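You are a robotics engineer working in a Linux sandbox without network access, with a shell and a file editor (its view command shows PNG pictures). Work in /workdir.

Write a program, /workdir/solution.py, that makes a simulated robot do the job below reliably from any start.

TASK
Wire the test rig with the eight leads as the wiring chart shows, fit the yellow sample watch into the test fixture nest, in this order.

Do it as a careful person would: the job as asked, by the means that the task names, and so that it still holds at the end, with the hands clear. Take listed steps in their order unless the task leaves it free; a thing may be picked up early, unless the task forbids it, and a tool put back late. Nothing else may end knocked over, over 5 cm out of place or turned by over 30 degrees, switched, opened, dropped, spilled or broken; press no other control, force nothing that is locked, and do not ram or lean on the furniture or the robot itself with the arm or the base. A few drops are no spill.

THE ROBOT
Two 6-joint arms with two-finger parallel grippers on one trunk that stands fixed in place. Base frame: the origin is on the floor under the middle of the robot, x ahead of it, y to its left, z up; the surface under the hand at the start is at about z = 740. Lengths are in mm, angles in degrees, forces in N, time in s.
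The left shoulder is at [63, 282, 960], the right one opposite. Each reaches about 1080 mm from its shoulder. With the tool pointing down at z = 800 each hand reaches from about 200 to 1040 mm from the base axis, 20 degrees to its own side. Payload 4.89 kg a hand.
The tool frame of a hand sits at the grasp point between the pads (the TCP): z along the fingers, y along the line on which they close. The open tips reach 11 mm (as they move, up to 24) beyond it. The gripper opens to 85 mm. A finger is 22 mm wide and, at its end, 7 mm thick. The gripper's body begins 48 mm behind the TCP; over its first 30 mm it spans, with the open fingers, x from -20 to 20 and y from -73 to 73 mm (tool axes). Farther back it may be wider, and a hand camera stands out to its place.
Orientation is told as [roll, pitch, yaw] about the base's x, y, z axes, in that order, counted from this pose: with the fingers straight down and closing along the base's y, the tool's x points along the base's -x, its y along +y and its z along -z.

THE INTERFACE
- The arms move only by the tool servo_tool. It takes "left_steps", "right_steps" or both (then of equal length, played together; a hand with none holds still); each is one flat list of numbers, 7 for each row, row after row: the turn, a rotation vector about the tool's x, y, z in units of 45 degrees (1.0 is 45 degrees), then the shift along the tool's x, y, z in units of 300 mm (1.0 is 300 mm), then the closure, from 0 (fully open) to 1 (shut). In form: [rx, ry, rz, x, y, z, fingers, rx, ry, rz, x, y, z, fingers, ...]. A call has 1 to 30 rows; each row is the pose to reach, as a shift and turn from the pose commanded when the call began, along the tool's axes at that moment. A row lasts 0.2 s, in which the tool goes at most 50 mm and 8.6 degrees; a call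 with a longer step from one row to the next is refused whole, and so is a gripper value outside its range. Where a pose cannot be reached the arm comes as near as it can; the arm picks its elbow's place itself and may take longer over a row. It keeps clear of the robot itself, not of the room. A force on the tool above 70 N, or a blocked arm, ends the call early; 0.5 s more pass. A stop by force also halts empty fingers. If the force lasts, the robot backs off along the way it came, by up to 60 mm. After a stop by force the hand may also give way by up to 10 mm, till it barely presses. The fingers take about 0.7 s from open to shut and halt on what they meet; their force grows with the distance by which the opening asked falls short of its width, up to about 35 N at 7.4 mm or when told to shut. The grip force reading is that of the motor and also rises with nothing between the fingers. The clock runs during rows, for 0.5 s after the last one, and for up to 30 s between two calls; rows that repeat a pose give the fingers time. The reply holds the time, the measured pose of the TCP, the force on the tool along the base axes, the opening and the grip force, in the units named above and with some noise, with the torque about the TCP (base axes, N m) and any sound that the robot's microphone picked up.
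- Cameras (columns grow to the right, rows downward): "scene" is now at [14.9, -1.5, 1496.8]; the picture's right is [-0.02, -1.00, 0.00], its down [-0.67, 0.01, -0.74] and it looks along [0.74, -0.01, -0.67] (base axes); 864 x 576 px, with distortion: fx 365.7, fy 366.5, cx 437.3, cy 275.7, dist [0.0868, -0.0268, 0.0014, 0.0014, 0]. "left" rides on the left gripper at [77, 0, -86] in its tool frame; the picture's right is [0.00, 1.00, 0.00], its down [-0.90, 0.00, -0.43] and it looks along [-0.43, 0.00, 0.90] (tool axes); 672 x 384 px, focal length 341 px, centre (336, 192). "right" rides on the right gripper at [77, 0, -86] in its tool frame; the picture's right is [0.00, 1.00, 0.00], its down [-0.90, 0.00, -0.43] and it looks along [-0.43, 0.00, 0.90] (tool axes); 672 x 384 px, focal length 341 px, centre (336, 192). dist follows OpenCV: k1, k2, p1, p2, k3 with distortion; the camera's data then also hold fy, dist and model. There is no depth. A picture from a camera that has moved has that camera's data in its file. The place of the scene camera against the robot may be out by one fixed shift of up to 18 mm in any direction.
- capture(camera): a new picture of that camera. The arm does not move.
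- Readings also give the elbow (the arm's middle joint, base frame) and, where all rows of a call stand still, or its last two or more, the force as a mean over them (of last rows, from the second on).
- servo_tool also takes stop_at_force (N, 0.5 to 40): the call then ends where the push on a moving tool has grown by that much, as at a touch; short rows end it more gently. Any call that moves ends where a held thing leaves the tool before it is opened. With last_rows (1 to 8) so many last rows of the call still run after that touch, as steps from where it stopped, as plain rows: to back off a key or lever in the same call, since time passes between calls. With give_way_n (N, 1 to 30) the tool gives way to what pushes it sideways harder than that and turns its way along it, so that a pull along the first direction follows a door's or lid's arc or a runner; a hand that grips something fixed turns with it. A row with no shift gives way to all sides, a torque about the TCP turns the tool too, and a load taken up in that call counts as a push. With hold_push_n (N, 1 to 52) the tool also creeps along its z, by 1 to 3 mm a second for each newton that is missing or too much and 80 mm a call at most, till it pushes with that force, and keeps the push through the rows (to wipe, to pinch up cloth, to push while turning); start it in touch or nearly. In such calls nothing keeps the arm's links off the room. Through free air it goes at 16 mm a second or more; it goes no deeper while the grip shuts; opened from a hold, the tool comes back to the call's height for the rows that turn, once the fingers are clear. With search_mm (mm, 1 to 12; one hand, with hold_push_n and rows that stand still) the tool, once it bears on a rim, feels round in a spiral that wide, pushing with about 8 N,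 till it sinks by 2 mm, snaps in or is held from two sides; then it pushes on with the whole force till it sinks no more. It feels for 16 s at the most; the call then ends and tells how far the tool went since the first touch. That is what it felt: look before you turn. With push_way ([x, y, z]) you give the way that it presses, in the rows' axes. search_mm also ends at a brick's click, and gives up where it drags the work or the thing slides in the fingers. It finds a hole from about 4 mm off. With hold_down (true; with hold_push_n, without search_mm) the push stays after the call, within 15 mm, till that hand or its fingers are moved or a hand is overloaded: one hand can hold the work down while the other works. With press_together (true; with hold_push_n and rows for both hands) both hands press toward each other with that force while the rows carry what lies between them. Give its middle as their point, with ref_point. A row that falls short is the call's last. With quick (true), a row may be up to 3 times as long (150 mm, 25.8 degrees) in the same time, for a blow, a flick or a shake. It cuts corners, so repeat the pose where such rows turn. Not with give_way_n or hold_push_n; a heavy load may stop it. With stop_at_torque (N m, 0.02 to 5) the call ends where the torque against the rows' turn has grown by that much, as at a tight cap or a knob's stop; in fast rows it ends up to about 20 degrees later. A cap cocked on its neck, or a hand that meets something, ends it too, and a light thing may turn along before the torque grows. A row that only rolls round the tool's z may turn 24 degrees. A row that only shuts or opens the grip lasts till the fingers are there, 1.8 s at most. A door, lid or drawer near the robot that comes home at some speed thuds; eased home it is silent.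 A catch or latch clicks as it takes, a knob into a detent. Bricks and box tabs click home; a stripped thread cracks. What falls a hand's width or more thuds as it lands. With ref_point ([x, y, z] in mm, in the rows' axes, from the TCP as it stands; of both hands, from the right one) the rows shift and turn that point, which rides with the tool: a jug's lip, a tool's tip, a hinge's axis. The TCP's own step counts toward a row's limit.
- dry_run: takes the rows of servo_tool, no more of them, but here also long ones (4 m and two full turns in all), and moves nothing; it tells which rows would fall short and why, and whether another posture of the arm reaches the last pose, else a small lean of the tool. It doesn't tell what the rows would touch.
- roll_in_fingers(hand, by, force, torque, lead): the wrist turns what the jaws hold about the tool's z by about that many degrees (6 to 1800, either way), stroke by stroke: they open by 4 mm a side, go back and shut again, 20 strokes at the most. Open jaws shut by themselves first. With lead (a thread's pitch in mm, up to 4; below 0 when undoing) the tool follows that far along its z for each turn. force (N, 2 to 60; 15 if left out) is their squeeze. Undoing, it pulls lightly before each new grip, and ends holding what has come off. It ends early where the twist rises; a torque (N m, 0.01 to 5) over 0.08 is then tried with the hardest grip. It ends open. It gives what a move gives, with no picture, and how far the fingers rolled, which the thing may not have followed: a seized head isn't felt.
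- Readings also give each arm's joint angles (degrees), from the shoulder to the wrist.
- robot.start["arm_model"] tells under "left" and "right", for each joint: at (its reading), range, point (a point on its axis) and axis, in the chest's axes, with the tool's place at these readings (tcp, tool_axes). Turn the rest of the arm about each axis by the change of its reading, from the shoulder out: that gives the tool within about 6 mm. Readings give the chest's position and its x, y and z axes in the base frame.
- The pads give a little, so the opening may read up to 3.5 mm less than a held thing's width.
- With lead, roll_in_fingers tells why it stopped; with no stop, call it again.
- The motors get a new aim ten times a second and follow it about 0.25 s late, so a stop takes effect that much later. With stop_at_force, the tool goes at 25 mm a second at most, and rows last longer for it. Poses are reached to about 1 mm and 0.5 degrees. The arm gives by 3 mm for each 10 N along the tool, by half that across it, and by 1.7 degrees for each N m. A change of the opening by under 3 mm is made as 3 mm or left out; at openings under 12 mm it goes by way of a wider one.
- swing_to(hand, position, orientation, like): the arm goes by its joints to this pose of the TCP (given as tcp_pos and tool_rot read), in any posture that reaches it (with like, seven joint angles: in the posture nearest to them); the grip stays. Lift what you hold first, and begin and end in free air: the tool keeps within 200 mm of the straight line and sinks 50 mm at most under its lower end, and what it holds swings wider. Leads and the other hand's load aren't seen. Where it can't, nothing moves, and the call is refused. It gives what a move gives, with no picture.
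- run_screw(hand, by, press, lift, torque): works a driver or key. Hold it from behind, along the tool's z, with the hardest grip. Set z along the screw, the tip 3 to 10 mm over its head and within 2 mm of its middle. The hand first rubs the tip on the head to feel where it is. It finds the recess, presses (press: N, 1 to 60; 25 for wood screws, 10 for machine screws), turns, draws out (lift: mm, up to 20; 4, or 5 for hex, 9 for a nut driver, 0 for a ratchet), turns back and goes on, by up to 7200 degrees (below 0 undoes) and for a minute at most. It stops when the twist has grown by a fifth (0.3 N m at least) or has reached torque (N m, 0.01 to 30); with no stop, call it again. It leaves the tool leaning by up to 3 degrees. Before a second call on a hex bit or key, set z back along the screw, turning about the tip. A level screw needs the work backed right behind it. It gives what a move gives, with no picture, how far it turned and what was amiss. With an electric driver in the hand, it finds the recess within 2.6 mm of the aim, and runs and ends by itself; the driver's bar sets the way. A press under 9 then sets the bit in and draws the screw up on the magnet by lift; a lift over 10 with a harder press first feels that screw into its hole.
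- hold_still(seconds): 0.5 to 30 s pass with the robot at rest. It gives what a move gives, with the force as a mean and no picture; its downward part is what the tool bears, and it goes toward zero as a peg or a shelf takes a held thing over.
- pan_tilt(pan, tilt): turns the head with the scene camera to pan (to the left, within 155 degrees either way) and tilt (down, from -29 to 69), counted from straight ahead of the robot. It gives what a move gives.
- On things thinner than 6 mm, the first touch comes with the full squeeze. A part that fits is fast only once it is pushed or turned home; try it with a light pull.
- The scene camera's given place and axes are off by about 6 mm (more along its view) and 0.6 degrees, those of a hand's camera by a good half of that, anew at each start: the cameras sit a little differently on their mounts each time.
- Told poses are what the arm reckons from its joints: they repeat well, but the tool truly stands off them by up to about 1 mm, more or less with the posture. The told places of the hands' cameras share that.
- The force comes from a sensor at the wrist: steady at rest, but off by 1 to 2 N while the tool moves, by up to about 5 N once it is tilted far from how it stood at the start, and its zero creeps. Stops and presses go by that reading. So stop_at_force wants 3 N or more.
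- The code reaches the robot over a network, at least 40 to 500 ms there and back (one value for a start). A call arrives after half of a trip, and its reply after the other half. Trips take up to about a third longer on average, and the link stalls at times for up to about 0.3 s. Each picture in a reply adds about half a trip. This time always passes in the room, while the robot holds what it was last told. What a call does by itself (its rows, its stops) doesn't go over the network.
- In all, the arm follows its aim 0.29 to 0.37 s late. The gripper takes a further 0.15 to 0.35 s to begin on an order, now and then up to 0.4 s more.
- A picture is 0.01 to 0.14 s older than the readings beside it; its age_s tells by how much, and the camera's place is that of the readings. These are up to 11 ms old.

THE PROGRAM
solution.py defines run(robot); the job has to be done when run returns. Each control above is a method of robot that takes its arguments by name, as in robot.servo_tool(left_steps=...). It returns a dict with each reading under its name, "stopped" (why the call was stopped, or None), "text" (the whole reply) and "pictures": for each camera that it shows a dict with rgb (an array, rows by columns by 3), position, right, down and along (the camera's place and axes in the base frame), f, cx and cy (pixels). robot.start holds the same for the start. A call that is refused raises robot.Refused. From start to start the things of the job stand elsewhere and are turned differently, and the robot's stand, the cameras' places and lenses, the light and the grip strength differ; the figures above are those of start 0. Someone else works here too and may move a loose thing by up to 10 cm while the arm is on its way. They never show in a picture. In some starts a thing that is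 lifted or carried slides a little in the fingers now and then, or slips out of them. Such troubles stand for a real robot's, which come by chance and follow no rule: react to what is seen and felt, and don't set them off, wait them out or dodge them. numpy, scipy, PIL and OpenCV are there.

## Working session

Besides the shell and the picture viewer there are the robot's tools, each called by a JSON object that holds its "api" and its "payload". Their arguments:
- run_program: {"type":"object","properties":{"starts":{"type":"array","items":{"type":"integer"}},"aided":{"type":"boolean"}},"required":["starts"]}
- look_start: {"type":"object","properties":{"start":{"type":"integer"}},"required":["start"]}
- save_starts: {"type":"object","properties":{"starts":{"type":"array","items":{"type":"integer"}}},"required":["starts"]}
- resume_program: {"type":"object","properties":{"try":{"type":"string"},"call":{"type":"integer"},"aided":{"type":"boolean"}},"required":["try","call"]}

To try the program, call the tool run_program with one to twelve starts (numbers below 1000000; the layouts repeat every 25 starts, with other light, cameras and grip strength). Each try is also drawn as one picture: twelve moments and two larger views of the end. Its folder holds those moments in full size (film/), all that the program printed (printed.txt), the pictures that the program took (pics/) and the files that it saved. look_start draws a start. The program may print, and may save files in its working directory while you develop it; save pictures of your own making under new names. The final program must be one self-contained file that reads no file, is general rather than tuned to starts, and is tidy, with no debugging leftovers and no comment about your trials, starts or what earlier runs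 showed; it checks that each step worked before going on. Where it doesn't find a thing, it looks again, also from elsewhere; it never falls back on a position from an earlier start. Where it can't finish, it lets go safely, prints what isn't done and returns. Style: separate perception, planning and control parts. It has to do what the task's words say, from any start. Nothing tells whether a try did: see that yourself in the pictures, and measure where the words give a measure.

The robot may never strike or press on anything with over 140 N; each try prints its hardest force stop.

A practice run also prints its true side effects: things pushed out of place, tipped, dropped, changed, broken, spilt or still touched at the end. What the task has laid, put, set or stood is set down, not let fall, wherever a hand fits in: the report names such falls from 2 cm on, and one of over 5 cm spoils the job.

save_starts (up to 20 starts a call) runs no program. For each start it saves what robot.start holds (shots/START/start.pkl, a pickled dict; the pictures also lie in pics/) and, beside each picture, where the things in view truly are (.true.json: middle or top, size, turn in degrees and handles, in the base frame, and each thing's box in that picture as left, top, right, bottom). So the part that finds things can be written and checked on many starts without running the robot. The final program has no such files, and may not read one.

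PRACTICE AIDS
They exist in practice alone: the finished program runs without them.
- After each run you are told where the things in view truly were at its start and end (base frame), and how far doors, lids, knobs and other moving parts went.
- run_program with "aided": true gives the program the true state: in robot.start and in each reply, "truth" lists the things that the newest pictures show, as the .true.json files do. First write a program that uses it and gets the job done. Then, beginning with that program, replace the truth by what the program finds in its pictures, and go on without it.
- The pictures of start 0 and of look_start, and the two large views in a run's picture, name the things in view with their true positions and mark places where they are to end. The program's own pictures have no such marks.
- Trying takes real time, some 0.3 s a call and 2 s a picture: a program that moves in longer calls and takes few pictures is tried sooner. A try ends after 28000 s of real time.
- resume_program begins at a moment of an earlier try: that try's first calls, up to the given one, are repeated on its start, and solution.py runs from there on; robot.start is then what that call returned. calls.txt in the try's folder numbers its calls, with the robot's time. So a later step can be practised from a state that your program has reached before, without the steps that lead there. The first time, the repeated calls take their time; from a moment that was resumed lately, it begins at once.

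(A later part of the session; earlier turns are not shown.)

```bash
cd /workdir && cat src/22_rig.py src/23_plugs.py src/24_watch.py src/25_bench.py
```

```text
# ---------------------------------------------------------------------------
# Perception: the rig
# ---------------------------------------------------------------------------

def socket_place(name):
    return np.array([0.0, SOCKETS[name], 0.0])


def socket_response(grey, step):
    """Likeness to a socket's dark disc all over a front view with cells of that size."""
    reach = int(11.5 / step)
    span = np.arange(-reach, reach + 1) * step
    disc = np.clip(np.linalg.norm(grid(span, span), axis=-1) - SOCKET_RADIUS + 0.5, 0, 1)
    response = cv2.matchTemplate(grey, disc.astype(np.float32), cv2.TM_CCOEFF_NORMED)
    return np.pad(response, reach, constant_values=-1)


def find_rig(views):
    """The rig's rough frame from the pattern of its sockets, or None."""
    height = BENCH_HEIGHT + SOCKET_HEIGHT
    spots = []
    for view in views:
        grey, found = view.grey(), []
        for distance in np.arange(760.0, 1060.0, 20.0):
            points = grid([distance], view.eye[1] + np.arange(-450.0, 450.0), height + np.arange(-26.0, 27.0))[0]
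            response = socket_response(view.sample(grey, points), 1.0)
            response[ndimage.minimum_filter(view.sample(view.clear, points), 15) < 0.5] = 0
            for cell in map(tuple, peaks(response, 0.72, 15)):
                found.append((*view.at_height(view.project(points[cell]), height)[:2], response[cell]))
        spots += found
    if len(spots) < 8:
        return None
    spots = np.array(spots)
    offsets = np.array(list(SOCKETS.values()))
    best = (0.0, None)
    for angle in np.arange(-15.0, 15.1, 1.0):
        local = spots[:, :2] @ turn(Z, angle)[:2, :2]
        origins = np.unique(np.round((local[:, None] - np.outer(offsets, [0, 1])).reshape(-1, 2) / 4), axis=0) * 4
        votes = np.zeros(len(origins))
        for offset in offsets:
            misses = ((origins[:, None] + [0, offset] - local) ** 2 / [12.0 ** 2, 8.0 ** 2]).sum(-1)
            votes += (np.exp(-misses) * spots[:, 2] ** 3).max(1)
        if votes.max() > best[0]:
            best = (votes.max(), frame(turn(Z, angle) @ [*origins[votes.argmax()], height], turn(Z, angle)))
    return best[1] if best[0] > 3.5 else None


def see_socket(view, rig, name, leeway, likeness=0.82):
    """The pixel of an empty socket's middle near its expected place, or None."""
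    step = 0.4
    span = np.arange(-12.0 - leeway, 12.0 + leeway, step)
    points = apply(rig, socket_place(name) + grid([0.0], span, span)[0])
    facing = unit(apply(rig, socket_place(name)) - view.eye) @ rig[:3, 0]
    if facing < 0.3 or view.sample(view.clear, points).mean() < 0.8:
        return None
    response = socket_response(view.sample(view.grey(), points), step)
    cell = fine_peak(np.where(response > -1, response, -1)[28:-28, 28:-28])
    if cell is None or response.max() < likeness:
        return None
    return view.project(apply(rig, socket_place(name) + [0.0, *(span[28] + cell * step)]))


def calibrate(views, rig):
    """Fit the rig's frame and the camera's mount to the sockets in one hand's views.

    Returns the two frames, or None where too few sockets agree.
    """
    unknown = np.zeros(12)
    spread = np.array([6.0, 6.0, 8.0, 0.7, 0.7, 0.7, 50.0, 50.0, 50.0, 0.3, 0.001, 5.0])
    for leeway in (12.0, 4.0):
        sightings = []
        for view in views:
            view.remount(small_frame(unknown[:6]))
            seen = {name: see_socket(view, rig @ small_frame(unknown[6:]), name, leeway) for name in SOCKETS}
            names = [name for name in seen if seen[name] is not None]
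            if names:
                sightings.append((view, np.array([socket_place(n) for n in names]), np.array([seen[n] for n in names])))
        if len(sightings) < 4:
            return None

        def misses(values):
            mount, placed = small_frame(values[:6]), rig @ small_frame(values[6:])
            return np.concatenate([(view.project(apply(placed, places), view.told @ mount) - pixels).ravel()
                                   for view, places, pixels in sightings])

        unknown = least_squares(lambda values: np.concatenate([misses(values) / 0.4, values / spread]),
                                unknown, loss="soft_l1").x
    if np.sum(np.abs(misses(unknown)) < 1.0) < 36:
        return None
    return rig @ small_frame(unknown[6:]), small_frame(unknown[:6])



# ---------------------------------------------------------------------------
# Perception: plugs
# ---------------------------------------------------------------------------

@dataclass
class Plug:
    colour: str
    pose: np.ndarray
    likeness: float

    @property
    def place(self):
        return self.pose[:3, 3]

    @property
    def heading(self):
        return heading_of(self.pose[:3, 0])


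def round_piece(*rings):
    angles = np.radians(np.arange(0.0, 360.0, 10.0))
    return np.concatenate([np.column_stack([np.full(36, x), radius * np.cos(angles), radius * np.sin(angles)])
                           for x, radius in rings])


PLUG_SHAPE = (round_piece((-PLUG_HALF, PLUG_RADIUS), (PLUG_HALF, PLUG_RADIUS)),
              round_piece((-PLUG_HALF, 4.0), (-PLUG_HALF - SLEEVE, 2.6)))
PLUG_RIMS = (round_piece((PLUG_HALF, PLUG_RADIUS))[4:15], round_piece((-PLUG_HALF, PLUG_RADIUS))[4:15],
             round_piece((-PLUG_HALF, PLUG_RADIUS))[[21, 22, 23, 31, 32, 33]])
RIM_BIAS = 1.3  # the rims' bevels make a plug look pitched down by this much
ON_BENCH = np.array([6.0, 6.0, 0.2, 0.01, 0.5, 15.0])
ANYWHERE = np.array([6.0, 6.0, 3.0, 0.01, 8.0, 15.0])
IN_SOCKET = np.array([4.0, 1.5, 0.3, 0.01, 1.0, 3.0])


def flat_points(xs, ys):
    return grid(np.array(xs, float), np.array(ys, float), [0.0]).reshape(-1, 3)


NEARBY = flat_points(np.arange(-9.0, 9.1, 1.0), np.arange(-4.0, 4.1, 1.0))


def bench_cells(rig, height):
    """A grid of 2 mm cells over the bench in front of the rig, at a height above it."""
    cells = grid(np.arange(BENCH_FRONT, -6.0, 2.0), np.arange(-BENCH_HALF, BENCH_HALF, 2.0), [height - SOCKET_HEIGHT])
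    return apply(rig, cells[:, :, 0])


def on_map(layer, points):
    """The values of a map of the bench's cells at some points in the rig's frame."""
    cells = np.round((np.asarray(points)[..., :2] - [BENCH_FRONT, -BENCH_HALF]) / 2.0).astype(int)
    return layer[tuple(np.moveaxis(np.clip(cells, 0, np.array(layer.shape) - 1), -1, 0))]


def plug_likeness(picture, colour, poses):
    """How well each pose explains the colour: a filled body, free flanks and a cord at the rear only."""
    def mean(points):
        strength, seen = picture.shows(colour, points @ np.swapaxes(poses[:, :3, :3], 1, 2) + poses[:, None, :3, 3])
        return (strength * seen).sum(1) / np.maximum(seen.sum(1), 1), seen.mean(1)

    body, in_view = mean(flat_points(np.arange(-12, 13, 4), [-5, -2, 2, 5]))
    flanks = mean(flat_points(np.arange(-12, 13, 4), [-12, 12]))[0]
    ends = mean(flat_points([-23, 23], [-7, 7]))[0]
    rear, rear_in_view = mean(flat_points([-20, -23, -26, -31], [-1.2, 1.2]))
    front, front_in_view = mean(flat_points([23, 26, 31], [-2.5, 2.5]))
    likeness = 0.7 * body - 0.5 * flanks - 0.3 * ends + 0.3 * (rear - front)
    return likeness * (in_view > 0.9) * (np.minimum(rear_in_view, front_in_view) > 0.6)


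def find_plugs(picture, rig, colour, around=None, radius=45.0):
    """The plugs of a colour that lie on the bench, in all the picture or round a place."""
    cells = bench_cells(rig, PLUG_RADIUS)
    strength, seen = picture.shows(colour, cells)
    thick = cv2.blur(strength * seen, (5, 5)) > 0.62
    if around is not None:
        thick &= np.linalg.norm(cells[..., :2] - around[:2], axis=-1) < radius
    thick &= cv2.blur(strength * seen, (17, 17)) < 0.72
    seeds = cells[thick]
    seeds = seeds[::len(seeds) // 1300 + 1]
    if not len(seeds):
        return []
    poses = np.repeat([frame(axes=turn(Z, heading)) for heading in range(0, 360, 15)], len(seeds), axis=0)
    poses[:, :3, 3] = np.tile(seeds, (24, 1))
    scores = plug_likeness(picture, colour, poses)
    plugs = []
    for _ in range(6):
        best = np.argmax(scores)
        if scores[best] < 0.5:
            break
        scores[np.linalg.norm(poses[:, :3, 3] - poses[best, :3, 3], axis=1) < 11.0] = 0.0
        tries = []
        for start in (poses[best], poses[best] @ frame(axes=turn(Z, 180))):
            start = search_outline(picture, colour, PLUG_SHAPE, start, NEARBY, (-12, -6, 0, 6, 12))[0]
            pose, edged = fit_outline([picture], colour, PLUG_SHAPE, start, ON_BENCH)
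            tries.append(Plug(colour, pose, (edged + plug_likeness(picture, colour, pose[None])[0]) / 2))
        plugs.append(max(tries, key=lambda plug: plug.likeness))
        found = apply(inverse(plugs[-1].pose), poses[:, :3, 3])
        scores[(np.abs(found[:, 0]) < 22.0) & (np.abs(found[:, 1]) < 9.0)] = 0.0
    return distinct([plug for plug in plugs if plug.likeness > 0.66])


def distinct(plugs):
    """The likeliest of all sightings of each plug."""
    kept = []
    for plug in sorted(plugs, key=lambda plug: -plug.likeness):
        if all(other.colour != plug.colour or np.linalg.norm(other.place - plug.place) > 12.5 for other in kept):
            kept.append(plug)
    return kept


def refit_plug(pictures, plug):
    """The plug's pose, height and pitch included, from pictures out of two directions; None if it has gone."""
    pose, edged = fit_outline(pictures, plug.colour, PLUG_SHAPE, plug.pose, ANYWHERE, (4.0, 3.0, 2.0))
    last = search_outline(pictures[-1], plug.colour, PLUG_SHAPE, pose, NEARBY, (0,))[0]
    if edged < 0.6 or np.linalg.norm((last - pose)[:3, 3]) > 2.5:
        return None
    pitch = np.degrees(np.arcsin(pose[2, 0]))
    return Plug(plug.colour, frame(pose[:3, 3], turn(Z, heading_of(pose[:3, 0])) @ turn(Y, -pitch)), edged)


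def held_plug(view, grip):
    """How far a held plug has slid and pitched in the fingers, from the rims of its body; None if they don't show."""
    slope = cv2.Sobel(np.log(cv2.GaussianBlur(view.rgb, (0, 0), 0.6) + 20.0), cv2.CV_32F, 0, 1, scale=0.125)
    slides, pitches = np.arange(-12.0, 12.0, 0.1), np.arange(-24.0, 24.1, 0.5)
    turns = np.array([turn(Y, RIM_BIAS - pitch) for pitch in pitches])
    score = 1.0
    for rim in PLUG_RIMS:
        points = (rim @ np.swapaxes(turns, 1, 2))[:, None] + slides[:, None, None] * X
        contrast = view.sample(slope, apply(view.tool @ grip, points.reshape(-1, len(rim), 3))).mean(1)
        score = score * np.cbrt(np.linalg.norm(contrast, axis=-1) + 0.02)
    row, column = divmod(int(np.argmax(score)), len(slides))
    log(" held", grip[:3, 3], "slide", round(slides[column], 1), "pitch", pitches[row], round(float(score.max()), 2))
    return (slides[column], pitches[row]) if score.max() > 0.12 else None


def seating(pictures, rig, colour, socket):
    """How far a plug of that colour stands out from its place in a socket; None where there is none."""
    home = rig @ frame(socket_place(socket) - PLUG_HALF * X)
    shifts = flat_points(np.arange(-PIN[colour], 2.1, 1.0), np.arange(-2.0, 2.1, 1.0))
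    sightings = []
    for picture in pictures:
        if abs((inverse(rig) @ picture.view.camera)[1, 3] - SOCKETS[socket]) < 140.0:
            pose = search_outline(picture, colour, PLUG_SHAPE, home, shifts, (0,))[0]
            pose, edged = fit_outline([picture], colour, PLUG_SHAPE, pose, IN_SOCKET)
            strength, seen = picture.shows(colour, apply(pose, flat_points(np.arange(-12, 9, 4), [-3, 0, 3])))
            if seen.all():
                sightings.append((edged * strength.mean(), -(inverse(home) @ pose)[0, 3]))
    likeness, gap = max(sightings, default=(0.0, 0.0))
    log("seating", socket, round(likeness, 2), round(gap, 1))
    return gap if likeness > 0.35 else None


class Clutter:
    """What lies round a plug, in maps of 1 mm cells in its frame."""

    SPAN = np.arange(-45.0, 46.0)

    def __init__(self, picture, plug):
        view, flat = picture.view, frame(plug.place, turn(Z, plug.heading))
        pin = round_piece((PLUG_HALF, 3.0), (PLUG_HALF + PIN[plug.colour], 3.0))
        own = np.zeros(view.rgb.shape[:2], np.uint8)
        for piece in (*PLUG_SHAPE, pin):
            cv2.fillConvexPoly(own, cv2.convexHull(np.round(view.project(apply(plug.pose, piece))).astype(np.int32)), 1)
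        away = cv2.distanceTransform(1 - own, cv2.DIST_L2, 3) / picture.scale
        paints = {colour: picture.paint(colour) for colour in CHART}
        paints["black"] = paints["black"] * ramp(picture.darkness, 0.6, 0.9)
        beside = np.max([paint * (away > (4.5 if colour == "black" else 1.5)) for colour, paint in paints.items()], 0)
        foreign = np.max([paint for colour, paint in paints.items() if colour != plug.colour], 0)
        cells = grid(self.SPAN, self.SPAN, [0.0])[:, :, 0]
        self.cords = view.sample((beside * view.clear).astype(np.float32), apply(flat, cells - 3.0 * Z)) > 0.5
        disc = cv2.getStructuringElement(cv2.MORPH_ELLIPSE, (9, 9))
        self.bodies = cv2.morphologyEx(self.cords.astype(np.uint8), cv2.MORPH_OPEN, disc) > 0
        above = view.sample(foreign, apply(flat, cells + PLUG_RADIUS * Z))[:, np.abs(self.SPAN) <= 4.0] > 0.5
        alike = view.sample(paints[plug.colour] * (away > 1.5), apply(flat, cells + 4.0 * Z)) > 0.5
        flanks = [ndimage.binary_dilation(alike[:, np.abs(self.SPAN - side * 10.0) <= 1.0].any(1), iterations=5)
                  for side in (-1, 1)]
        on_body = np.abs(self.SPAN) < PLUG_HALF - 1.0
        self.under_own_cord = plug.colour != "black" and bool(np.any(flanks[0] & flanks[1] & on_body))
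        self.crossings = self.SPAN[((above.sum(1) >= 4) | (flanks[0] & flanks[1] & self.under_own_cord)) & on_body]

    def area(self, layer, along, inner, outer):
        """The covered area in the two strips that the fingers take up beside the plug's axis."""
        across = (np.abs(self.SPAN) >= inner) & (np.abs(self.SPAN) <= outer)
        return int(layer[np.abs(self.SPAN - along) <= FINGER_HALF + 1.0][:, across].sum())


# ---------------------------------------------------------------------------
# Perception: the watch
# ---------------------------------------------------------------------------

def watch_rim(inset):
    """Points round the watch's top, set in from its edge."""
    angles = np.radians(np.arange(5.0, 360.0, 10.0))
    ways = np.column_stack([np.cos(angles), np.sin(angles), np.zeros(len(angles))])
    return np.sign(ways) * (WATCH_CASE / 2 - WATCH_CORNER) + ways * (WATCH_CORNER - inset)


GLASS_SHAPE = (watch_rim(WATCH_RIM),)
RIM_STEPS = [(round(8.5 * np.cos(angle)), round(8.5 * np.sin(angle))) for angle in np.radians(range(0, 360, 30))]
WATCH_TOPS = (WATCH_HEIGHT - SOCKET_HEIGHT, WATCH_HEIGHT + NEST[2])
NESTED = frame(NEST + WATCH_HEIGHT * Z)
BEFORE_NEST = frame([-210.0, 0.0, WATCH_TOPS[0]])


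def watch_likeness(picture, poses):
    """How well each pose explains a yellow rim round a glass, which is dark unless it mirrors something."""
    def mean(image, points):
        placed = points @ np.swapaxes(poses[:, :3, :3], 1, 2) + poses[:, None, :3, 3]
        return (picture.view.sample(image, placed) * picture.view.sample(picture.view.clear, placed)).mean(1)

    length, width = (WATCH_CASE[:2] - WATCH_RIM) / 2
    rim = np.concatenate([flat_points([-length, length], np.arange(-9, 10, 3)),
                          flat_points(np.arange(-12, 13, 3), [-width, width])])
    glass = flat_points(np.arange(-14, 15, 7), [-11, 0, 11])
    yellow = ramp(picture.paint("yellow"), 0.1, 0.6) * ramp(picture.darkness, 0.5, 0.1)
    return mean(yellow, rim) * mean((1.0 - yellow) * (0.85 + 0.15 * ramp(picture.darkness, 0.2, 0.6)), glass)


def find_watch(picture, rig):
    """The pose of the watch, which may stand on the bench or on the fixture, or None."""
    best = (0.5, None)
    for top in WATCH_TOPS:
        cells = grid(np.arange(BENCH_FRONT, 150.0, 2.0), np.arange(-BENCH_HALF, BENCH_HALF, 2.0), [top])[:, :, 0]
        cells = apply(rig, cells)
        yellow, seen = picture.shows("yellow", cells)
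        near = ndimage.maximum_filter(yellow * seen, 4)
        ring = np.mean([np.roll(near, step, (0, 1)) for step in RIM_STEPS], 0) - 2.0 * cv2.blur(yellow, (9, 9))
        for cell in peaks(cv2.blur(ring, (3, 3)), 0.45, 15)[:3]:
            seeds = cells[tuple(cell)] + flat_points(np.arange(-9.0, 9.1, 1.5), np.arange(-9.0, 9.1, 1.5))
            poses = np.array([frame(seed, turn(Z, heading)) for heading in range(0, 180, 10) for seed in seeds])
            pose = poses[np.argmax(watch_likeness(picture, poses))]
            pose, edged = fit_outline([picture], "not yellow", GLASS_SHAPE, pose, [4.0, 4.0, 0.2, 0.1, 0.1, 10.0])
            likeness = watch_likeness(picture, pose[None])[0] * edged
            if likeness > best[0] + (0.0 if best[1] is None else 0.2):
                best = (likeness, pose)
    if best[1] is not None: log("watch", round(best[0], 2), best[1][:3, 3])
    return best[1]


def place_watch(pictures, poses):
    """The watch's pose, height included, from its sightings out of two directions; None if they disagree."""
    crossings = [np.eye(3) - np.outer(ray, ray)
                 for ray in (unit(pose[:3, 3] - picture.view.eye) for picture, pose in zip(pictures, poses))]
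    middle = np.linalg.solve(sum(crossings), sum(crossing @ pose[:3, 3] for crossing, pose in zip(crossings, poses)))
    pose, edged = fit_outline(pictures, "not yellow", GLASS_SHAPE, frame(middle, poses[-1][:3, :3]),
                              [3.0, 3.0, 3.0, 6.0, 6.0, 10.0])
    log(" tilt", pose[2, :2] * 57.3, round(edged, 2))
    if edged < 0.7:
        return None
    level = pose[2, 2] > np.cos(np.radians(3.5))
    return frame(pose[:3, 3], turn(Z, heading_of(pose[:3, 0]))) if level else pose


def held_watch(picture, grip):
    """How far the held watch has slid in the fingers, from the foot of its base against the fixture; or None."""
    length, width = WATCH_BASE[:2] / 2
    foot = (grid([-length], [-width, width], [-WATCH_HEIGHT, 7.0 - WATCH_HEIGHT]).reshape(-1, 3),)
    expected = picture.view.tool @ grip
    shifts = grid(np.arange(-9.0, 9.1, 1.0), [-0.6, 0.0, 0.6], np.arange(-9.0, 3.1, 0.6)).reshape(-1, 3)
    pose = search_outline(picture, "dark", foot, expected, shifts, (0,))[0]
    pose, edged = fit_outline([picture], "dark", foot, pose, [3.0, 1.0, 3.0, 0.5, 0.01, 0.5])
    log(" watch held", (inverse(expected) @ pose)[:3, 3], round(edged, 2))
    return (inverse(expected) @ pose)[:3, 3] * [1, 0, 1] if edged > 0.45 else None


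# ---------------------------------------------------------------------------
# Perception: the state of the bench
# ---------------------------------------------------------------------------

class Bench:
    """What is known so far of the leads, the sockets and the watch."""

    def __init__(self):
        self.loose = []
        self.gaps = {}
        self.snapped = set()
        self.setbacks = []
        self.berthed = {}
        self.watch = None
        self.cover = {colour: np.zeros(bench_cells(np.eye(4), 0.0).shape[:2], bool) for colour in CHART}

    def open_sockets(self, colour):
        return [socket for socket in CHART[colour] if socket not in self.gaps]

    def short_sockets(self):
        return [socket for socket, gap in self.gaps.items() if gap > HOME_GAP]

    def wired(self):
        return len(self.gaps) == len(SOCKETS) and not self.short_sockets()

    def setbacks_at(self, plug):
        """For each time that this plug could not be taken where it lies: where along it that was tried, or None."""
        return [along for other, along in self.setbacks
                if other.colour == plug.colour and np.linalg.norm(other.place - plug.place) < 15.0]

    def plugs(self, colour):
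        """The loose plugs of a lead that are still worth trying."""
        return [plug for plug in self.loose if plug.colour == colour and len(self.setbacks_at(plug)) < 3]

    def distance_to(self, colours):
        """A map of the distance to the nearest lead of some colours."""
        free = ~np.any([np.zeros_like(self.cover["red"]), *(self.cover[colour] for colour in colours)], 0)
        return 2.0 * np.minimum(cv2.distanceTransform(free.astype(np.uint8), cv2.DIST_L2, 3), 500.0)

    def handedness(self, plug, rig):
        """From +1 where the cord's set would have this plug in the left one of its sockets to -1 for the right one."""
        others = [other for other in self.loose if other.colour == plug.colour and other is not plug]
        cord = bench_cells(rig, 0.0)[self.cover[plug.colour]]
        cord = cord[np.linalg.norm(cord - plug.place, axis=-1) < CORD_LENGTH]
        if not others or not len(cord):
            return 0.0
        bulge = np.cross(cord.mean(0) - plug.place, unit(others[0].place - plug.place))[2]
        return float(np.clip(bulge / 15.0, -1.0, 1.0))

    def is_overlaid(self, colour):
        """Whether a wired cord touches this lead."""
        wired = [other for other in CHART if not self.open_sockets(other)]
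        return bool(np.any(self.distance_to(wired)[self.cover[colour]] < 5.0))

    def note_home(self, socket):
        self.gaps[socket] = 0.0
        self.snapped.add(socket)

    def note_empty(self, socket):
        """Forget the plug in a socket; return the gap that it had."""
        self.snapped.discard(socket)
        return self.gaps.pop(socket, None)

    def note_berth(self, colour):
        """Count a lead's move out of the way, and rank it above all others."""
        count = self.berthed.get(colour, (0, 0))[0]
        self.berthed[colour] = (count + 1, 1 + sum(count for count, _ in self.berthed.values()))

    def forget_plug(self, plug):
        self.loose = [other for other in self.loose if other is not plug]

    def forget_lead(self, colour):
        self.loose = [plug for plug in self.loose if plug.colour != colour]
        self.cover[colour][:] = False

    def update(self, pictures, rig):
        sightings = (find_watch(picture, rig) for picture in pictures)
        self.watch = next((pose for pose in sightings if pose is not None), self.watch)
        self.update_sockets(pictures, rig)
        self.update_plugs(pictures, rig)
        self.update_cover(pictures, rig)

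    def update_cover(self, pictures, rig):
        cells = bench_cells(rig, CORD_RADIUS)
        nearness = [np.where(picture.view.sees(cells), np.linalg.norm(cells - picture.view.eye, axis=-1), np.inf)
                    for picture in pictures]
        for index, picture in enumerate(pictures):
            best = (np.argmin(nearness, 0) == index) & np.isfinite(nearness[index])
            for colour, cover in self.cover.items():
                cover[best] = picture.shows(colour, cells)[0][best] > 0.5
        for colour, cover in self.cover.items():
            if self.watch is not None and colour in ("black", "yellow"):
                cover &= np.linalg.norm((cells - self.watch[:3, 3])[..., :2], axis=-1) > 48.0
            labels = ndimage.label(ndimage.binary_dilation(cover, iterations=2))[0]
            for index, box in enumerate(ndimage.find_objects(labels)):
                if np.hypot(*labels[box].shape) < 26:
                    cover[labels == index + 1] = False

    def update_sockets(self, pictures, rig):
        for socket, colour in LEAD_OF.items():
            near = [picture for picture in pictures
                    if abs((inverse(rig) @ picture.view.camera)[1, 3] - SOCKETS[socket]) < 75.0]
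            if not near:
                continue
            if any(see_socket(picture.view, rig, socket, 3.0) is not None for picture in near):
                self.note_empty(socket)
                continue
            gap = seating(near, rig, colour, socket)
            if gap is not None and (socket not in self.snapped or gap > 2 * HOME_GAP):
                self.gaps[socket] = gap

    def update_plugs(self, pictures, rig):
        unseen = [plug for plug in self.loose
                  if not any(picture.view.sees(apply(plug.pose, flat_points([-45, 45], [-20, 20]))).all()
                             for picture in pictures)]
        self.loose = []
        for colour in CHART:
            missing = len(self.open_sockets(colour))
            found = [plug for picture in pictures if missing for plug in find_plugs(picture, rig, colour)]
            found += [replace(plug, likeness=min(plug.likeness, 0.85)) for plug in unseen if plug.colour == colour]
            if self.watch is not None:
                found = [plug for plug in found
                         if plug.likeness > 0.9 or np.linalg.norm((plug.place - self.watch[:3, 3])[:2]) > 45.0]
            self.loose += distinct(found)[:missing]
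```

```bash
cd /workdir && cat src/34_watchplan.py src/40_arm.py src/60_job.py
```

```text
# ---------------------------------------------------------------------------
# Planning: the watch
# ---------------------------------------------------------------------------

def watch_hold(lean):
    """The tool's pose in the watch's frame, with the pads on the long sides of its base."""
    axes = tool_axes(0.0, lean)
    heel = axes @ [FINGER_HALF, 0.0, tip_reach(WATCH_BASE[1])]
    return frame([lean / 6 - FINGER_HALF, 0.0, 5.0 - WATCH_HEIGHT] - heel, axes)


def plan_watch(room, watch, goal):
    """The tool's pose that takes the watch for a goal, and the watch's pose in the tool frame; or None."""
    ends = sorted((watch, watch @ frame(axes=turn(Z, 180.0))), key=lambda pose: -pose[0, 0])
    for lean, end in itertools.product(np.arange(8.0, 39.0, 2.0), ends):
        hold = watch_hold(lean)
        if all(room.allows(shifted(pose @ hold, height * Z), WATCH_OPENING, 1.0, "watch")
               for pose in (end, goal) for height in (0.0, 30.0)):
            return end @ hold, inverse(hold)
    return None


def is_nested(rig, watch):
    miss = inverse(rig @ NESTED) @ watch
    return bool(np.all(np.abs(miss[:3, 3]) < [3.0, 2.6, 2.5]) and abs(miss[0, 0]) > np.cos(np.radians(6.0)))


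# ---------------------------------------------------------------------------
# Control: one arm
# ---------------------------------------------------------------------------

class Trouble(Exception):
    """A step did not work; the job looks again and decides anew."""


class Arm:
    """One arm with its hand and camera. It keeps track of the pose last commanded."""

    ROWS = 30
    SAFE_HEIGHT = 875.0

    def __init__(self, robot, side):
        self.robot, self.side = robot, side
        self.outward = 1.0 if side == "left" else -1.0
        self.reach = Reach(robot.start["arm_model"][side], np.array(robot.start["chest position"]))
        self.mount = np.eye(4)
        self.heard = ""
        self.read(robot.start)
        self.aim, self.idle = self.pose, self.force
        self.asked = min(self.opening, FULL_OPENING)

    def read(self, reply):
        axes = Rotation.from_euler("xyz", reply[self.side + "_tool_rot"], degrees=True).as_matrix()
        self.pose = frame(reply[self.side + "_tcp_pos"], axes @ FINGERS_DOWN)
        self.force = np.array(reply[self.side + "_wrist_force"], float)
        self.opening = float(reply[self.side + "_width"])

    @property
    def load(self):
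        return self.force - self.idle

    def holds(self):
        return self.opening > self.asked + 1.5

    def look(self):
        picture = self.robot.capture(camera=self.side)["pictures"][self.side]
        log("  pic", self.side[0], self.pose[:3, 3], round(self.opening, 1))
        return View(picture, self.mount, self.pose, self.opening)

    def rows(self, poses):
        numbers = []
        for pose in poses:
            shift = (inverse(self.aim) @ pose)[:3, 3]
            numbers += [*turn_between(self.aim, pose) / 45, *shift / 300, 1 - self.asked / FULL_OPENING]
        return [float(number) for number in numbers]

    def steps(self, way, step):
        poses, last = [], self.aim
        for pose in way:
            count = max(np.linalg.norm((pose - last)[:3, 3]) / step, np.linalg.norm(turn_between(last, pose)) / 8.3, 1)
            count = int(np.ceil(count - 1e-6))
            poses += [between(last, pose, (index + 1) / count) for index in range(count)]
            last = pose
        return poses

    def move(self, *way, opening=None, step=45.0, pause=0, guard=None, loaded=False):
        """Go through some poses; tell whether the hand was stopped on the way.

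        With a guard the hand stops at that force. A loaded hand is expected to lag behind its aim.
        """
        if opening is not None:
            self.asked = float(np.clip(opening, 0.0, FULL_OPENING))
        poses = self.steps(way or [self.aim], step)
        poses += poses[-1:] * pause
        least = min(1.0, self.reach.solve(self.aim)[0])
        if any(self.reach.solve(pose)[0] < least for pose in poses):
            raise Trouble(f"the {self.side} arm cannot reach that far")
        options = {"stop_at_force": guard} if guard else {}
        self.heard = ""
        while poses:
            count = min(len(poses), self.ROWS)
            while max(np.linalg.norm(turn_between(self.aim, pose)) for pose in poses[:count]) > 172:
                count -= 1
            part, poses = poses[:count], poses[count:]
            try:
                reply = self.robot.servo_tool(**{self.side + "_steps": self.rows(part)}, **options)
            except self.robot.Refused as refusal:
                raise Trouble(f"a move of the {self.side} arm was refused: {refusal}") from refusal
            self.read(reply)
            self.heard += "".join(line for line in reply["text"].splitlines() if line.startswith("heard"))
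            if self.heard: log("  ", self.heard)
            if reply["stopped"]:
                log("  STOP", reply["stopped"][:90], self.pose[:3, 3], self.load)
                self.aim = self.pose
                return True
            self.aim = part[-1]
        if not loaded:
            if np.linalg.norm((self.pose - self.aim)[:3, 3]) > 2: log("  astray", (self.pose - self.aim)[:3, 3], self.load)
            self.aim, self.idle = self.pose, self.force
        return False

    def settle(self, goal, **options):
        """Go to a pose nearby and take out what the arm falls short of it."""
        for _ in range(3):
            if self.move(goal, pause=1, **options):
                raise Trouble(f"the {self.side} hand met something")
            if np.linalg.norm((self.pose - goal)[:3, 3]) < 0.55:
                break

    def travel(self, *goals, **options):
        """Go through some poses in free air."""
        way = []
        for goal in goals:
            way += self.reach.swing(way[-1] if way else self.aim, goal)
        if self.move(*way, **options):
            raise Trouble(f"the {self.side} hand was stopped on its way")

    def raised(self, pose):
        """A pose above the given one that is clear of everything on the bench."""
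        pose = shifted(pose, max(self.SAFE_HEIGHT - pose[2, 3], 0.0) * Z)
        while self.reach.solve(pose)[0] < 4.0:
            pose = shifted(pose, -5.0 * X)
        return pose

    def cross_to(self, goal, opening):
        """Go to a pose by a way above everything on the bench."""
        self.travel(self.raised(self.aim), self.raised(goal), goal, opening=opening, pause=1)

    def touch_down(self, goal, guard=6.0):
        """Sink slowly to a pose; tell whether something bore the hand up, and rest just above it if so."""
        stopped = self.move(goal, step=2.0, guard=guard, loaded=True)
        touched = stopped or self.load[2] > 1.8
        contact = self.pose
        if touched:
            self.move(shifted(contact, 1.2 * Z))
        return contact, touched


# ---------------------------------------------------------------------------
# The job
# ---------------------------------------------------------------------------

class Job:
    """Decides what to do next from what has been seen, till all is done or nothing is left to try."""

    STEPS = 70
    FAILURES = 8
    RESEATS = 2
    WATCH_STEPS = 9
    RIG_VIEWS = ((660.0, 130.0, 1000.0), (600.0, 300.0, 1000.0), (700.0, 220.0, 960.0))

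    def __init__(self, robot):
        self.robot = robot
        self.arms = {side: Arm(robot, side) for side in ("left", "right")}
        self.bench = Bench()
        self.workers = {}
        self.active = None
        self.failures, self.stalls, self.reseats = Counter(), Counter(), Counter()
        self.nested = False

    def park(self, side):
        arm = self.arms[side]
        arm.cross_to(frame([520.0, arm.outward * 430.0, 1000.0], tool_axes(0.0)), FULL_OPENING)

    def use(self, side):
        """Give the bench to one arm."""
        if self.active != side:
            self.park("left" if side == "right" else "right")
            self.active = side
        return self.workers.get(side)

    @staticmethod
    def side_of(place):
        return "left" if place[1] > 0 else "right"

    def locate_rig(self):
        rig = find_rig([View(self.robot.start["pictures"][side], np.eye(4), arm.pose, arm.opening)
                        for side, arm in self.arms.items()])
        for x, y, z in self.RIG_VIEWS:
            if rig is None:
                for arm in self.arms.values():
                    arm.cross_to(frame([x, y * arm.outward, z], tool_axes(0.0)), FULL_OPENING)
                rig = find_rig([arm.look() for arm in self.arms.values()])
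        if rig is None:
            raise Trouble("the rig was not found")
        return rig

    def prepare(self):
        rig = self.locate_rig()
        for side in ("right", "left"):
            self.use(side)
            self.workers[side] = Worker(self.arms[side], rig, self.bench)
            self.survey(side)

    def survey(self, side, again=0):
        worker = self.use(side)
        self.bench.update(worker.survey(again), worker.rig)
        log_cover(self.bench)
        log("survey", side, " ".join(f"{p.colour[:3]}({p.place[0]:.0f},{p.place[1]:.0f},{p.heading:.0f})" for p in self.bench.loose), "gaps", {k: round(v, 1) for k, v in self.bench.gaps.items() if v > 1}, len(self.bench.gaps))

    def survey_all(self, again=0):
        for side in sorted(self.arms, key=lambda side: side != self.active):
            self.survey(side, again)

    def attempt(self, colour, side, work):
        """Let an arm work on a lead; tell whether that went without trouble."""
        worker = self.use(side)
        try:
            work(worker)
        except Trouble as trouble:
            log("TROUBLE", trouble)
            self.failures[colour] += 1
            worker.let_go()
            return False
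        return True

    def work_at(self, socket, work):
        """Let the nearer arm work on the plug in a socket, and look at the result."""
        side = self.side_of(apply(self.workers["left"].rig, socket_place(socket)))
        self.attempt(LEAD_OF[socket], side, lambda worker: work(worker, socket))
        self.survey(side)

    def unfinished(self):
        return [colour for colour in CHART if self.bench.open_sockets(colour) and self.failures[colour] < self.FAILURES]

    def reseat_next(self):
        """Push a plug that stands out in again; tell whether there was one."""
        for socket in self.bench.short_sockets():
            if self.reseats[socket] < self.RESEATS:
                self.reseats[socket] += 1
                log("RESEAT", socket)
                self.work_at(socket, Worker.reseat)
                return True
        return False

    def rework_next(self):
        """Draw out a begun lead whose second plug cannot be had; tell whether there was one."""
        bench = self.bench
        for colour in self.unfinished():
            plugged = [socket for socket in CHART[colour] if socket in bench.gaps]
            if plugged and (self.stalls[colour] >= 2 or not bench.plugs(colour)):
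                if not bench.plugs(colour):
                    self.survey_all(again=1)
                    if bench.plugs(colour) or plugged[0] not in bench.gaps:
                        return True
                self.stalls[colour] = 0
                self.failures[colour] += 1
                log("REWORK", plugged[0])
                self.work_at(plugged[0], Worker.rework)
                return True
        return False

    def plug_next(self):
        """Take the next loose plug to its socket, or its lead out of the way; tell whether there was one."""
        bench = self.bench
        rooms = {side: worker.room for side, worker in self.workers.items()}
        errand = next_errand(bench, rooms, self.active, self.unfinished())
        if errand is None:
            return False
        plug, socket, colour = errand.plug, errand.socket, errand.plug.colour
        log("PLUG", colour, plug.place, round(plug.heading), "->", socket, errand.side, round(errand.cost, 1))
        begun = len(bench.open_sockets(colour)) == 1
        choosy = self.failures[colour] < (4 if begun else 2)
        went_well = self.attempt(colour, errand.side, lambda worker: worker.run_errand(plug, socket, choosy))
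        if not went_well or socket in bench.open_sockets(colour):
            grasp = self.workers[errand.side].grasp
            bench.setbacks.append((plug, grasp and grasp.along))
            self.stalls[colour] += begun
        bench.forget_plug(plug)
        self.survey(errand.side)
        return True

    def wire(self):
        looks = 0
        for _ in range(self.STEPS):
            if self.reseat_next() or self.rework_next() or self.plug_next():
                looks = 0
            elif looks == len(Worker.SURVEYS) or looks and self.bench.wired():
                break
            else:
                self.survey_all(looks)
                looks += 1

    def fit_watch(self):
        bench, misses = self.bench, 0
        for _ in range(self.WATCH_STEPS):
            if bench.watch is None:
                self.survey_all(misses)
            expected = self.workers["left"].rig @ NESTED if bench.watch is None else bench.watch
            worker = self.use(self.side_of(expected[:3, 3]))
            bench.watch = worker.examine_watch(expected, misses)
            if bench.watch is None:
                misses += 1
                continue
            self.nested = is_nested(worker.rig, bench.watch)
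            if self.nested:
                return
            try:
                bench.watch = worker.move_watch(bench.watch)
            except Trouble as trouble:
                log("TROUBLE", trouble)
                worker.let_go()

    def finish(self):
        if self.active in self.workers:
            self.workers[self.active].let_go()
        if self.active:
            self.park(self.active)

    def undone(self):
        things = [f"the {colour} lead is not home in {socket}" for socket, colour in LEAD_OF.items()
                  if self.bench.gaps.get(socket, np.inf) > HOME_GAP]
        return things + ["the watch is not in its nest"] * (not self.nested)


def run(robot):
    job = Job(robot)
    try:
        job.prepare()
        job.wire()
        if job.bench.wired():
            job.fit_watch()
    except Trouble as trouble:
        print("Stopped:", trouble)
    try:
        job.finish()
    except Trouble as trouble:
        print("The hand could not be put away:", trouble)
    undone = job.undone()
    undone = [text.split(" in ")[-1] for text in undone]  # log
    print("Not done: " + "; ".join(undone) if undone else "All eight leads are wired and the watch is in its nest.")
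```

```bash
cd /workdir && cat src/30_reach.py src/31_plan.py; cat dev/held_data.py dev/t_held2.py dev/lib.py
```

```text
# ---------------------------------------------------------------------------
# Planning: what an arm can reach
# ---------------------------------------------------------------------------

class Reach:
    """The closed-form part of an arm's kinematics: spare length and wrist roll."""

    def __init__(self, model, chest):
        points, axes = np.array(model["point"]), np.array(model["axis"])
        tcp, along = np.array(model["tcp"]), np.array(model["tool_axes"])[2]
        across = axes[1]

        def in_plane(vector):
            return np.linalg.norm(vector - across * (vector @ across))

        self.shoulder = np.array([*points[0][:2], points[1][2]]) + chest
        self.length = in_plane(points[3] - points[1]) + in_plane(points[4] - points[3])
        self.hand = (tcp - points[5]) @ along
        wrist = tcp - self.hand * along
        self.wrist = in_plane(wrist - points[4])
        self.offset = (wrist - points[0]) @ across
        self.roll_limit = model["range"][6][1] - 1.5

    def solve(self, pose):
        """The length that the arm has to spare at a pose, and its last joint's angle."""
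        along = pose[:3, 2]
        wrist = pose[:3, 3] - self.hand * along - self.shoulder
        bearing = np.arctan2(wrist[1], wrist[0]) - np.arcsin(self.offset / np.hypot(*wrist[:2]))
        across = np.array([-np.sin(bearing), np.cos(bearing), 0.0])
        ahead = unit(np.cross(along, across))
        spare = self.length - np.linalg.norm(wrist - self.offset * across - self.wrist * ahead)
        roll = np.degrees(np.arctan2(-pose[:3, 1] @ ahead, pose[:3, 1] @ np.cross(ahead, along)))
        return float(spare), float(roll)

    def allows(self, pose, spare=8.0):
        length, roll = self.solve(pose)
        return length >= spare and abs(roll) <= self.roll_limit

    def nearest(self, start, end):
        """A pose like the end one that the arm gets to from the start without swinging its wrist round."""
        while self.solve(end)[0] < 8.0:
            end = shifted(end, 5.0 * unit((self.shoulder - end[:3, 3]) * [1, 1, 0]))
        first, last = self.solve(start)[1], self.solve(end)[1]
        roll = np.clip(first + wrap(last - first), 6.0 - self.roll_limit, self.roll_limit - 6.0)
        return end @ frame(axes=turn(-Z, roll - last))

    def swing(self, start, end):
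        """Poses from one to the other that roll the wrist the way its joint allows."""
        first, last = self.solve(start)[1], self.solve(end)[1]
        count = int(max(np.ceil(abs(last - first) / 15), np.ceil(np.linalg.norm((end - start)[:3, 3]) / 80), 1))
        poses = []
        for share in np.linspace(0, 1, count + 1)[1:-1]:
            blend = start + share * (end - start)
            along = unit(blend[:3, 2])
            across = unit(np.cross(X, along))
            pose = frame(blend[:3, 3], np.column_stack([np.cross(across, along), across, along]))
            poses.append(pose @ frame(axes=turn(-Z, first + share * (last - first) - self.solve(pose)[1])))
        return poses + [end]



# ---------------------------------------------------------------------------
# Planning: room for the hand
# ---------------------------------------------------------------------------

@lru_cache(maxsize=None)
def hand_points(opening):
    shares = np.linspace(0.0, 1.0, 6)[:, None]
    return np.concatenate([start + shares * (end - start)
                           for piece in hand_pieces(opening) for start, end in itertools.combinations(piece, 2)])


class Room:
    """Tells where one arm's hand may be: within reach and clear of the solid things."""

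    def __init__(self, reach, rig, bench):
        self.reach, self.rig = reach, rig
        self.floor = -SOCKET_HEIGHT
        blocks = [((0.0, right, self.floor), (BOX_DEPTH, left, top)) for right, left, top in BOXES]
        blocks.append(((CHART_STAND, -BENCH_HALF, self.floor), (400.0, BENCH_HALF, 400.0)))
        self.fixed = np.array(blocks)
        self.bench = bench

    def blocks(self, ignore):
        blocks = [socket_place(socket) + [(-38.0 - gap, -7.0, -7.0), (0.0, 7.0, 7.0)]
                  for socket, gap in self.bench.gaps.items() if socket != ignore]
        if self.bench.watch is not None and ignore != "watch":
            blocks.append(apply(inverse(self.rig), self.bench.watch[:3, 3]) + [(-30.0, -30.0, -30.0), (30.0, 30.0, 0.0)])
        return np.array([*self.fixed, *blocks])

    def fits(self, pose, opening, margin=3.0, ignore=None):
        points = apply(inverse(self.rig) @ pose, hand_points(round(opening)))[:, None]
        blocks = self.blocks(ignore)
        return not np.any(np.all((points > blocks[:, 0] - margin) & (points < blocks[:, 1] + margin), -1))

    def allows(self, pose, opening, margin=3.0, ignore=None):
        return self.reach.allows(pose) and self.fits(pose, opening, margin, ignore)

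    def bench_height(self, place):
        return apply(self.rig, [*apply(inverse(self.rig), place)[:2], self.floor])[2]

    def viewpoints(self, target, headings, leans, distance, off_axis):
        """Poses from which the camera sees a target at that distance and angle from the fingers' direction."""
        spot = CAMERA_PLACE + distance * (turn(Y, -off_axis) @ Z)
        for lean, heading in itertools.product(leans, headings):
            axes = tool_axes(heading, lean)
            pose = frame(target - axes @ spot, axes)
            if self.allows(pose, LOOK_OPENING, 10.0) and self.reach.allows(shifted(pose, 60.0 * Z)):
                yield pose


def lowest_tip(tool, opening):
    corners = grid([-FINGER_HALF, FINGER_HALF], [-opening / 2, opening / 2], [tip_reach(opening)]).reshape(-1, 3)
    return apply(tool, corners)[:, 2].min()


# ---------------------------------------------------------------------------
# Planning: grasps of a plug
# ---------------------------------------------------------------------------

@dataclass
class Grasp:
    """How the fingers stand to a plug; with a twist near zero the camera is on the cord's side."""
    twist: float
    lean: float
    along: float
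    opening: float = 24.0
    shallow: bool = False
    direct: bool = True
    cost: float = 0.0

    def tool(self, plug_pose):
        axes = plug_pose[:3, :3] @ tool_axes(self.twist, self.lean)
        tool = frame(apply(plug_pose, self.along * X), axes)
        tips = plug_pose[2, 3] - PLUG_RADIUS + (4.6 if self.shallow else 0.8)
        return shifted(tool, axes[:, 2] * (tips - lowest_tip(tool, 2 * PLUG_RADIUS)) / axes[2, 2])


def grip_of(tool, plug_pose):
    """A plug's pose in the tool frame once the pads have centred it."""
    local = inverse(tool) @ plug_pose
    along, across = unit(local[:3, 0] * [1, 0, 1]), Y * np.sign(local[1, 1])
    return frame(local[:3, 3] * [1, 0, 1], np.column_stack([along, across, np.cross(along, across)]))


def at_socket(rig, socket, grip, gap, aside=0.0, up=0.0, rock=0.0):
    """The tool's pose that holds a plug before a socket, a gap short of home and rocked about the socket's mouth."""
    mouth = frame(socket_place(socket) + [0.0, aside, up], turn(Y, rock))
    return rig @ mouth @ frame((-PLUG_HALF - gap) * X) @ inverse(grip)


def before_socket(rig, socket, grip):
    return at_socket(rig, socket, grip, 50.0, up=30.0)


def clutter_costs(clutter, along):
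    """The ways to stand the fingers beside a plug, as opening, shallowness and cost."""
    if clutter is None:
        return [(24.0, False, 0.0)]
    crossed = any(abs(crossing - along) < FINGER_HALF + 2.0 for crossing in clutter.crossings)
    ways = []
    for opening in (24.0, 21.0, 18.0, 30.0):
        half = opening / 2
        blocked = clutter.area(clutter.bodies, along, PLUG_RADIUS, half + 4.0) > 3
        grazing = clutter.area(clutter.bodies, along, PLUG_RADIUS, half + 9.0) > 3
        underfoot = clutter.area(clutter.cords, along, half - 0.5, half + 8.5) > 5
        between_pads = clutter.area(clutter.cords, along, PLUG_RADIUS, half) > 5
        cost = 30.0 * blocked + 12.0 * crossed + 2.0 * grazing + underfoot + between_pads + 0.01 * (opening - 24.0) ** 2
        ways.append((opening, between_pads, cost))
    return ways


def plan_grasp(room, plug, socket, clutter=None):
    """The best grasp of a plug: one that can take it into the socket, or else one that can move it; or None."""
    grasps, failed = [], room.bench.setbacks_at(plug)
    for along in (-3.0, -6.0, -9.0, -12.0, 0.0, 4.0, 9.0, 13.0, -17.0):
        opening, shallow, cost = min(clutter_costs(clutter, along), key=lambda way: way[2])
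        cost += 0.09 * abs(along + 3.0) + 6.0 * sum(tried is not None and abs(tried - along) < 7.0 for tried in failed)
        if socket is not None and -12.0 <= along <= 0.0:
            grasps += [Grasp(twist, lean, along, opening, shallow, True, cost + 0.05 * abs(lean - 10.0) + 0.04 * abs(twist))
                       for twist in (0.0, 4.0, -4.0, 8.0, -8.0) for lean in (4.0, 7.0, 10.0, 15.0, 22.0)]
        grasps += [Grasp(side + twist, lean, along, opening, shallow, False,
                         5.0 * (socket is not None) + cost + 0.03 * abs(lean) + 0.04 * abs(twist))
                   for side in (0.0, 180.0) for twist in (0.0, 8.0, -8.0) for lean in (0.0, 12.0, -12.0, 25.0, -25.0)]
    for grasp in sorted(grasps, key=lambda grasp: grasp.cost):
        tool = grasp.tool(plug.pose)
        if not (room.reach.allows(tool) and room.reach.allows(shifted(tool, LIFT * Z))):
            continue
        if grasp.direct:
            grip = grip_of(tool, plug.pose)
            if not (room.reach.allows(at_socket(room.rig, socket, grip, -10.0))
                    and room.fits(at_socket(room.rig, socket, grip, 0.0), 2 * PLUG_RADIUS, 2.0)):
                continue
        if room.fits(tool, grasp.opening) and room.fits(shifted(tool, 25.0 * Z), grasp.opening):
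            return grasp
    return None
exec(open('/workdir/dev/lib.py').read())
import re
out=[]
for s in range(25,37):
    run=f'014_start{s}'; R=run_pics(run)
    n=0; g=None; fit=None
    for l in open(f'/workdir/runs/{run}/log.txt'):
        t=l.split(None,1)[1].strip()
        if t.startswith('pic'): n+=1
        if t.startswith('PLUG'): col=t.split()[1]; cur=None
        if t.startswith('REWORK'): g=None; cur=None
        if t.startswith('grasp Grasp'): g=dict(re.findall(r'(\w+)=([-\w.]+)',t))
        if t.startswith('fit'): w=t.split(); fit=(float(w[w.index('height')+1]),float(w[w.index('pitch')+1]))
        if t.startswith('held') and g:
            p=np.array(t.split('[')[1].split(']')[0].split(),float); slip=float(t.split('[')[2].split()[0])
            flat=fit[0]<1.8 and abs(fit[1])<4.0
            plug=frame(axes=turn(Y,0 if flat else -fit[1]))
            tool=Grasp(float(g['twist']),float(g['lean']),float(g['along'])).tool(plug)
            grip=grip_of(tool,plug); grip[:3,3]=p
            side='left' if R[n-1].endswith('left.png') else 'right'
            mount=np.load(f'/workdir/runs/{run}/{side}_cal.npy')[1]
            cur=dict(s=s,n=n,col=col,side=side,grip=grip,slip=slip,views=[load_view(R[k],mount,14) for k in (n-1,n)],pokes=[],push=[])
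            for v in cur['views']: v.rgb=v.rgb.astype(np.uint8); v.clear=None
            out.append(cur)
        if t.startswith('poke') and cur: cur['pokes'].append(t[5:].split(' load')[0].replace(' depth','')); cur['off']=float(t.split('off')[1].strip(' []').split()[1])+float(t.split(',')[1].split(')')[0])
        if t.startswith('push') and cur: cur['push'].append(t.split()[3])
for c in out: c['views']=[v.__dict__ for v in c['views']]
pickle.dump([c for c in out if c['pokes']],open('/workdir/tmp/held.pkl','wb')); print(len(out))
__name__='x'
exec(open('/workdir/dev/t_held.py').read())
def held2(views,grip):
    slips,pitches=np.arange(-12,12.01,0.1),np.arange(-20,20.1,0.5)
    turns=np.array([turn(Y,-p) for p in pitches])
    score=0; parts=[]
    for r in RIMS[:3]:
        e=0
        for v in views:
            slope=cv2.Sobel(np.log(cv2.GaussianBlur(v.rgb,(0,0),0.6)+20),cv2.CV_32F,0,1,scale=.125)
            pts=(r@np.swapaxes(turns,1,2))[:,None]+slips[:,None,None]*X
            m=v.sample(slope,apply(v.tool@grip,pts.reshape(-1,len(r),3))).mean(1)
            e=e+np.linalg.norm(m,axis=-1).reshape(len(pitches),-1)
        parts.append(e/len(views))
    score=np.prod([p+0.02 for p in parts],0)**(1/3)
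    i,j=np.unravel_index(np.argmax(score),score.shape)
    return slips[j],pitches[i],score.max(),[p[i,j] for p in parts]
res=[]
for c in D:
    V=[mk(v) for v in c['views']]
    a=held2(V[:1],c['grip']); b=held2(V[1:],c['grip']); ab=held2(V,c['grip'])
    res.append((a[1],b[1],ab[1],c['off'],b[0]-c['slip'],b[2]))
    c['p']=b[1]
    if abs(a[1]-b[1])>2.5 or abs(b[1]-1)>3 or len(c['pokes'])>1 or len(c['push'])>1: print(c['s'],c['n'],c['col'],'old',c['slip'],'|',*[f'{x[0]:.1f} {x[1]:.1f} {x[2]:.2f} |' for x in (a,b,ab)],np.round(b[3],2),round(c['off'],1),len(c['pokes']),c['push'])
res=np.array(res)
for col in CHART:
    m=np.array([c['col']==col for c in D]); print(col,np.percentile(res[m,1],[5,25,50,75,95]),'slipdiff',np.percentile(res[m,4],[25,50,75]),'score',np.percentile(res[m,5],[0,50]))
for s in range(25,37): print(s,[np.median([c['p'] for c in D if c['s']==s and c['side']==side] or [0]) for side in ('left','right')],end='; ')
print(np.corrcoef(res[:,:4].T))
import sys, json, glob, os, pickle, time
import numpy as np, cv2
np.set_printoptions(suppress=True, precision=2, linewidth=200)
exec(''.join(open(f).read() for f in sorted(glob.glob('/workdir/src/[0-9]*.py'))))
CAM_IN_TOOL=frame(CAMERA_PLACE,np.column_stack([[0,1,0],[-0.9028,0,-0.4301],[-0.4301,0,0.9028]]))
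def load_view(path,mount=np.eye(4),opening=85):
    path=path.replace('.png','')
    d=json.load(open(path+'.json')); d['rgb']=cv2.imread(path+'.png')[:,:,::-1]
    told=frame(d['position'],np.column_stack([d['right'],d['down'],d['along']]))
    v=View(d,mount,told@inverse(CAM_IN_TOOL),opening); v.path=path; return v
def save(path,rgb,scale=1):
    im=np.clip(rgb,0,255).astype(np.uint8)
    if im.ndim==3: im=im[:,:,::-1]
    if scale!=1: im=cv2.resize(im,None,fx=scale,fy=scale,interpolation=cv2.INTER_CUBIC if scale>1 else cv2.INTER_AREA)
    cv2.imwrite(path,im)
def tile(ims,cols):
    ims=[i if i.ndim==3 else np.dstack([i]*3) for i in ims]
    h=max(i.shape[0] for i in ims); w=max(i.shape[1] for i in ims)
    ims=[np.pad(i,((0,h-i.shape[0]),(0,w-i.shape[1]),(0,0))) for i in ims]
    while len(ims)%cols: ims.append(ims[0]*0)
    return np.vstack([np.hstack(ims[i:i+cols]) for i in range(0,len(ims),cols)])
STARTS=[1,2,3,4,5,6,7,8,9,10,11,25]
def load_start(s,run='007'):
    d=f'/workdir/runs/{run}_start{s}'
    log=pickle.load(open(glob.glob(d+'/**/log.pkl',recursive=True)[0],'rb'))
    out={'truth':log['truth']}
    for side in ('left','right'):
        rig,mount=log[side]
        fs=sorted(glob.glob(f'{d}/pics/*_{side}.png'))
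        V=[load_view(f,mount) for f in fs]
        out[side]=dict(rig=rig,mount=mount,start=V[0],cal=V[1:8],over=V[8:11],close=V[11:])
    return out
def true_plugs(D):
    out=[]
    for t in D['truth']:
        c=t['name'].split()[0]; h=t['yaw']-90
        out.append(Plug(c,frame(np.array(t['centre'])-(2 if PIN[c]>10 else 0)*(turn(Z,h)@X),turn(Z,h)),1))
    return out
def run_pics(run):
    return sorted((f for f in glob.glob(f'/workdir/runs/{run}/pics/*.png') if '/000_' not in f),key=lambda f:int(f.split('/')[-1].split('_')[0]))
def run_picture(run,n,opening=None):
    f=run_pics(run)[n-1]; side='left' if f.endswith('left.png') else 'right'
    rig,mount=np.load(f'/workdir/runs/{run}/{side}_cal.npy')
    if opening is None:
        opening=float([l for l in open(f'/workdir/runs/{run}/log.txt') if l.split()[1]=='pic'][n-1].split()[-1])
    return Colours(load_view(f,mount,opening),rig),rig
def first_bench(run):
    b=Bench()
    for ns in (range(8,13),range(20,25)):
        P=[run_picture(run,n) for n in ns]; b.update([p for p,_ in P],P[0][1])
    return b,P[0][1]
def top_view(run,ns,scale=1.0,ys=(500,-500),xs=(10,-280)):
    best=None
    for n in ns:
        p,rig=run_picture(run,n)
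        cells=apply(rig,grid(np.arange(xs[0],xs[1],-1/scale),np.arange(ys[0],ys[1],-1/scale),[2-SOCKET_HEIGHT])[:,:,0])
        d=np.where(p.view.sees(cells),np.linalg.norm(cells-p.view.eye,axis=-1),np.inf); im=p.view.sample(p.view.rgb,cells)
        if best is None: best,out=d,im
        else: out[d<best]=im[d<best]; best=np.minimum(best,d)
    return out
```

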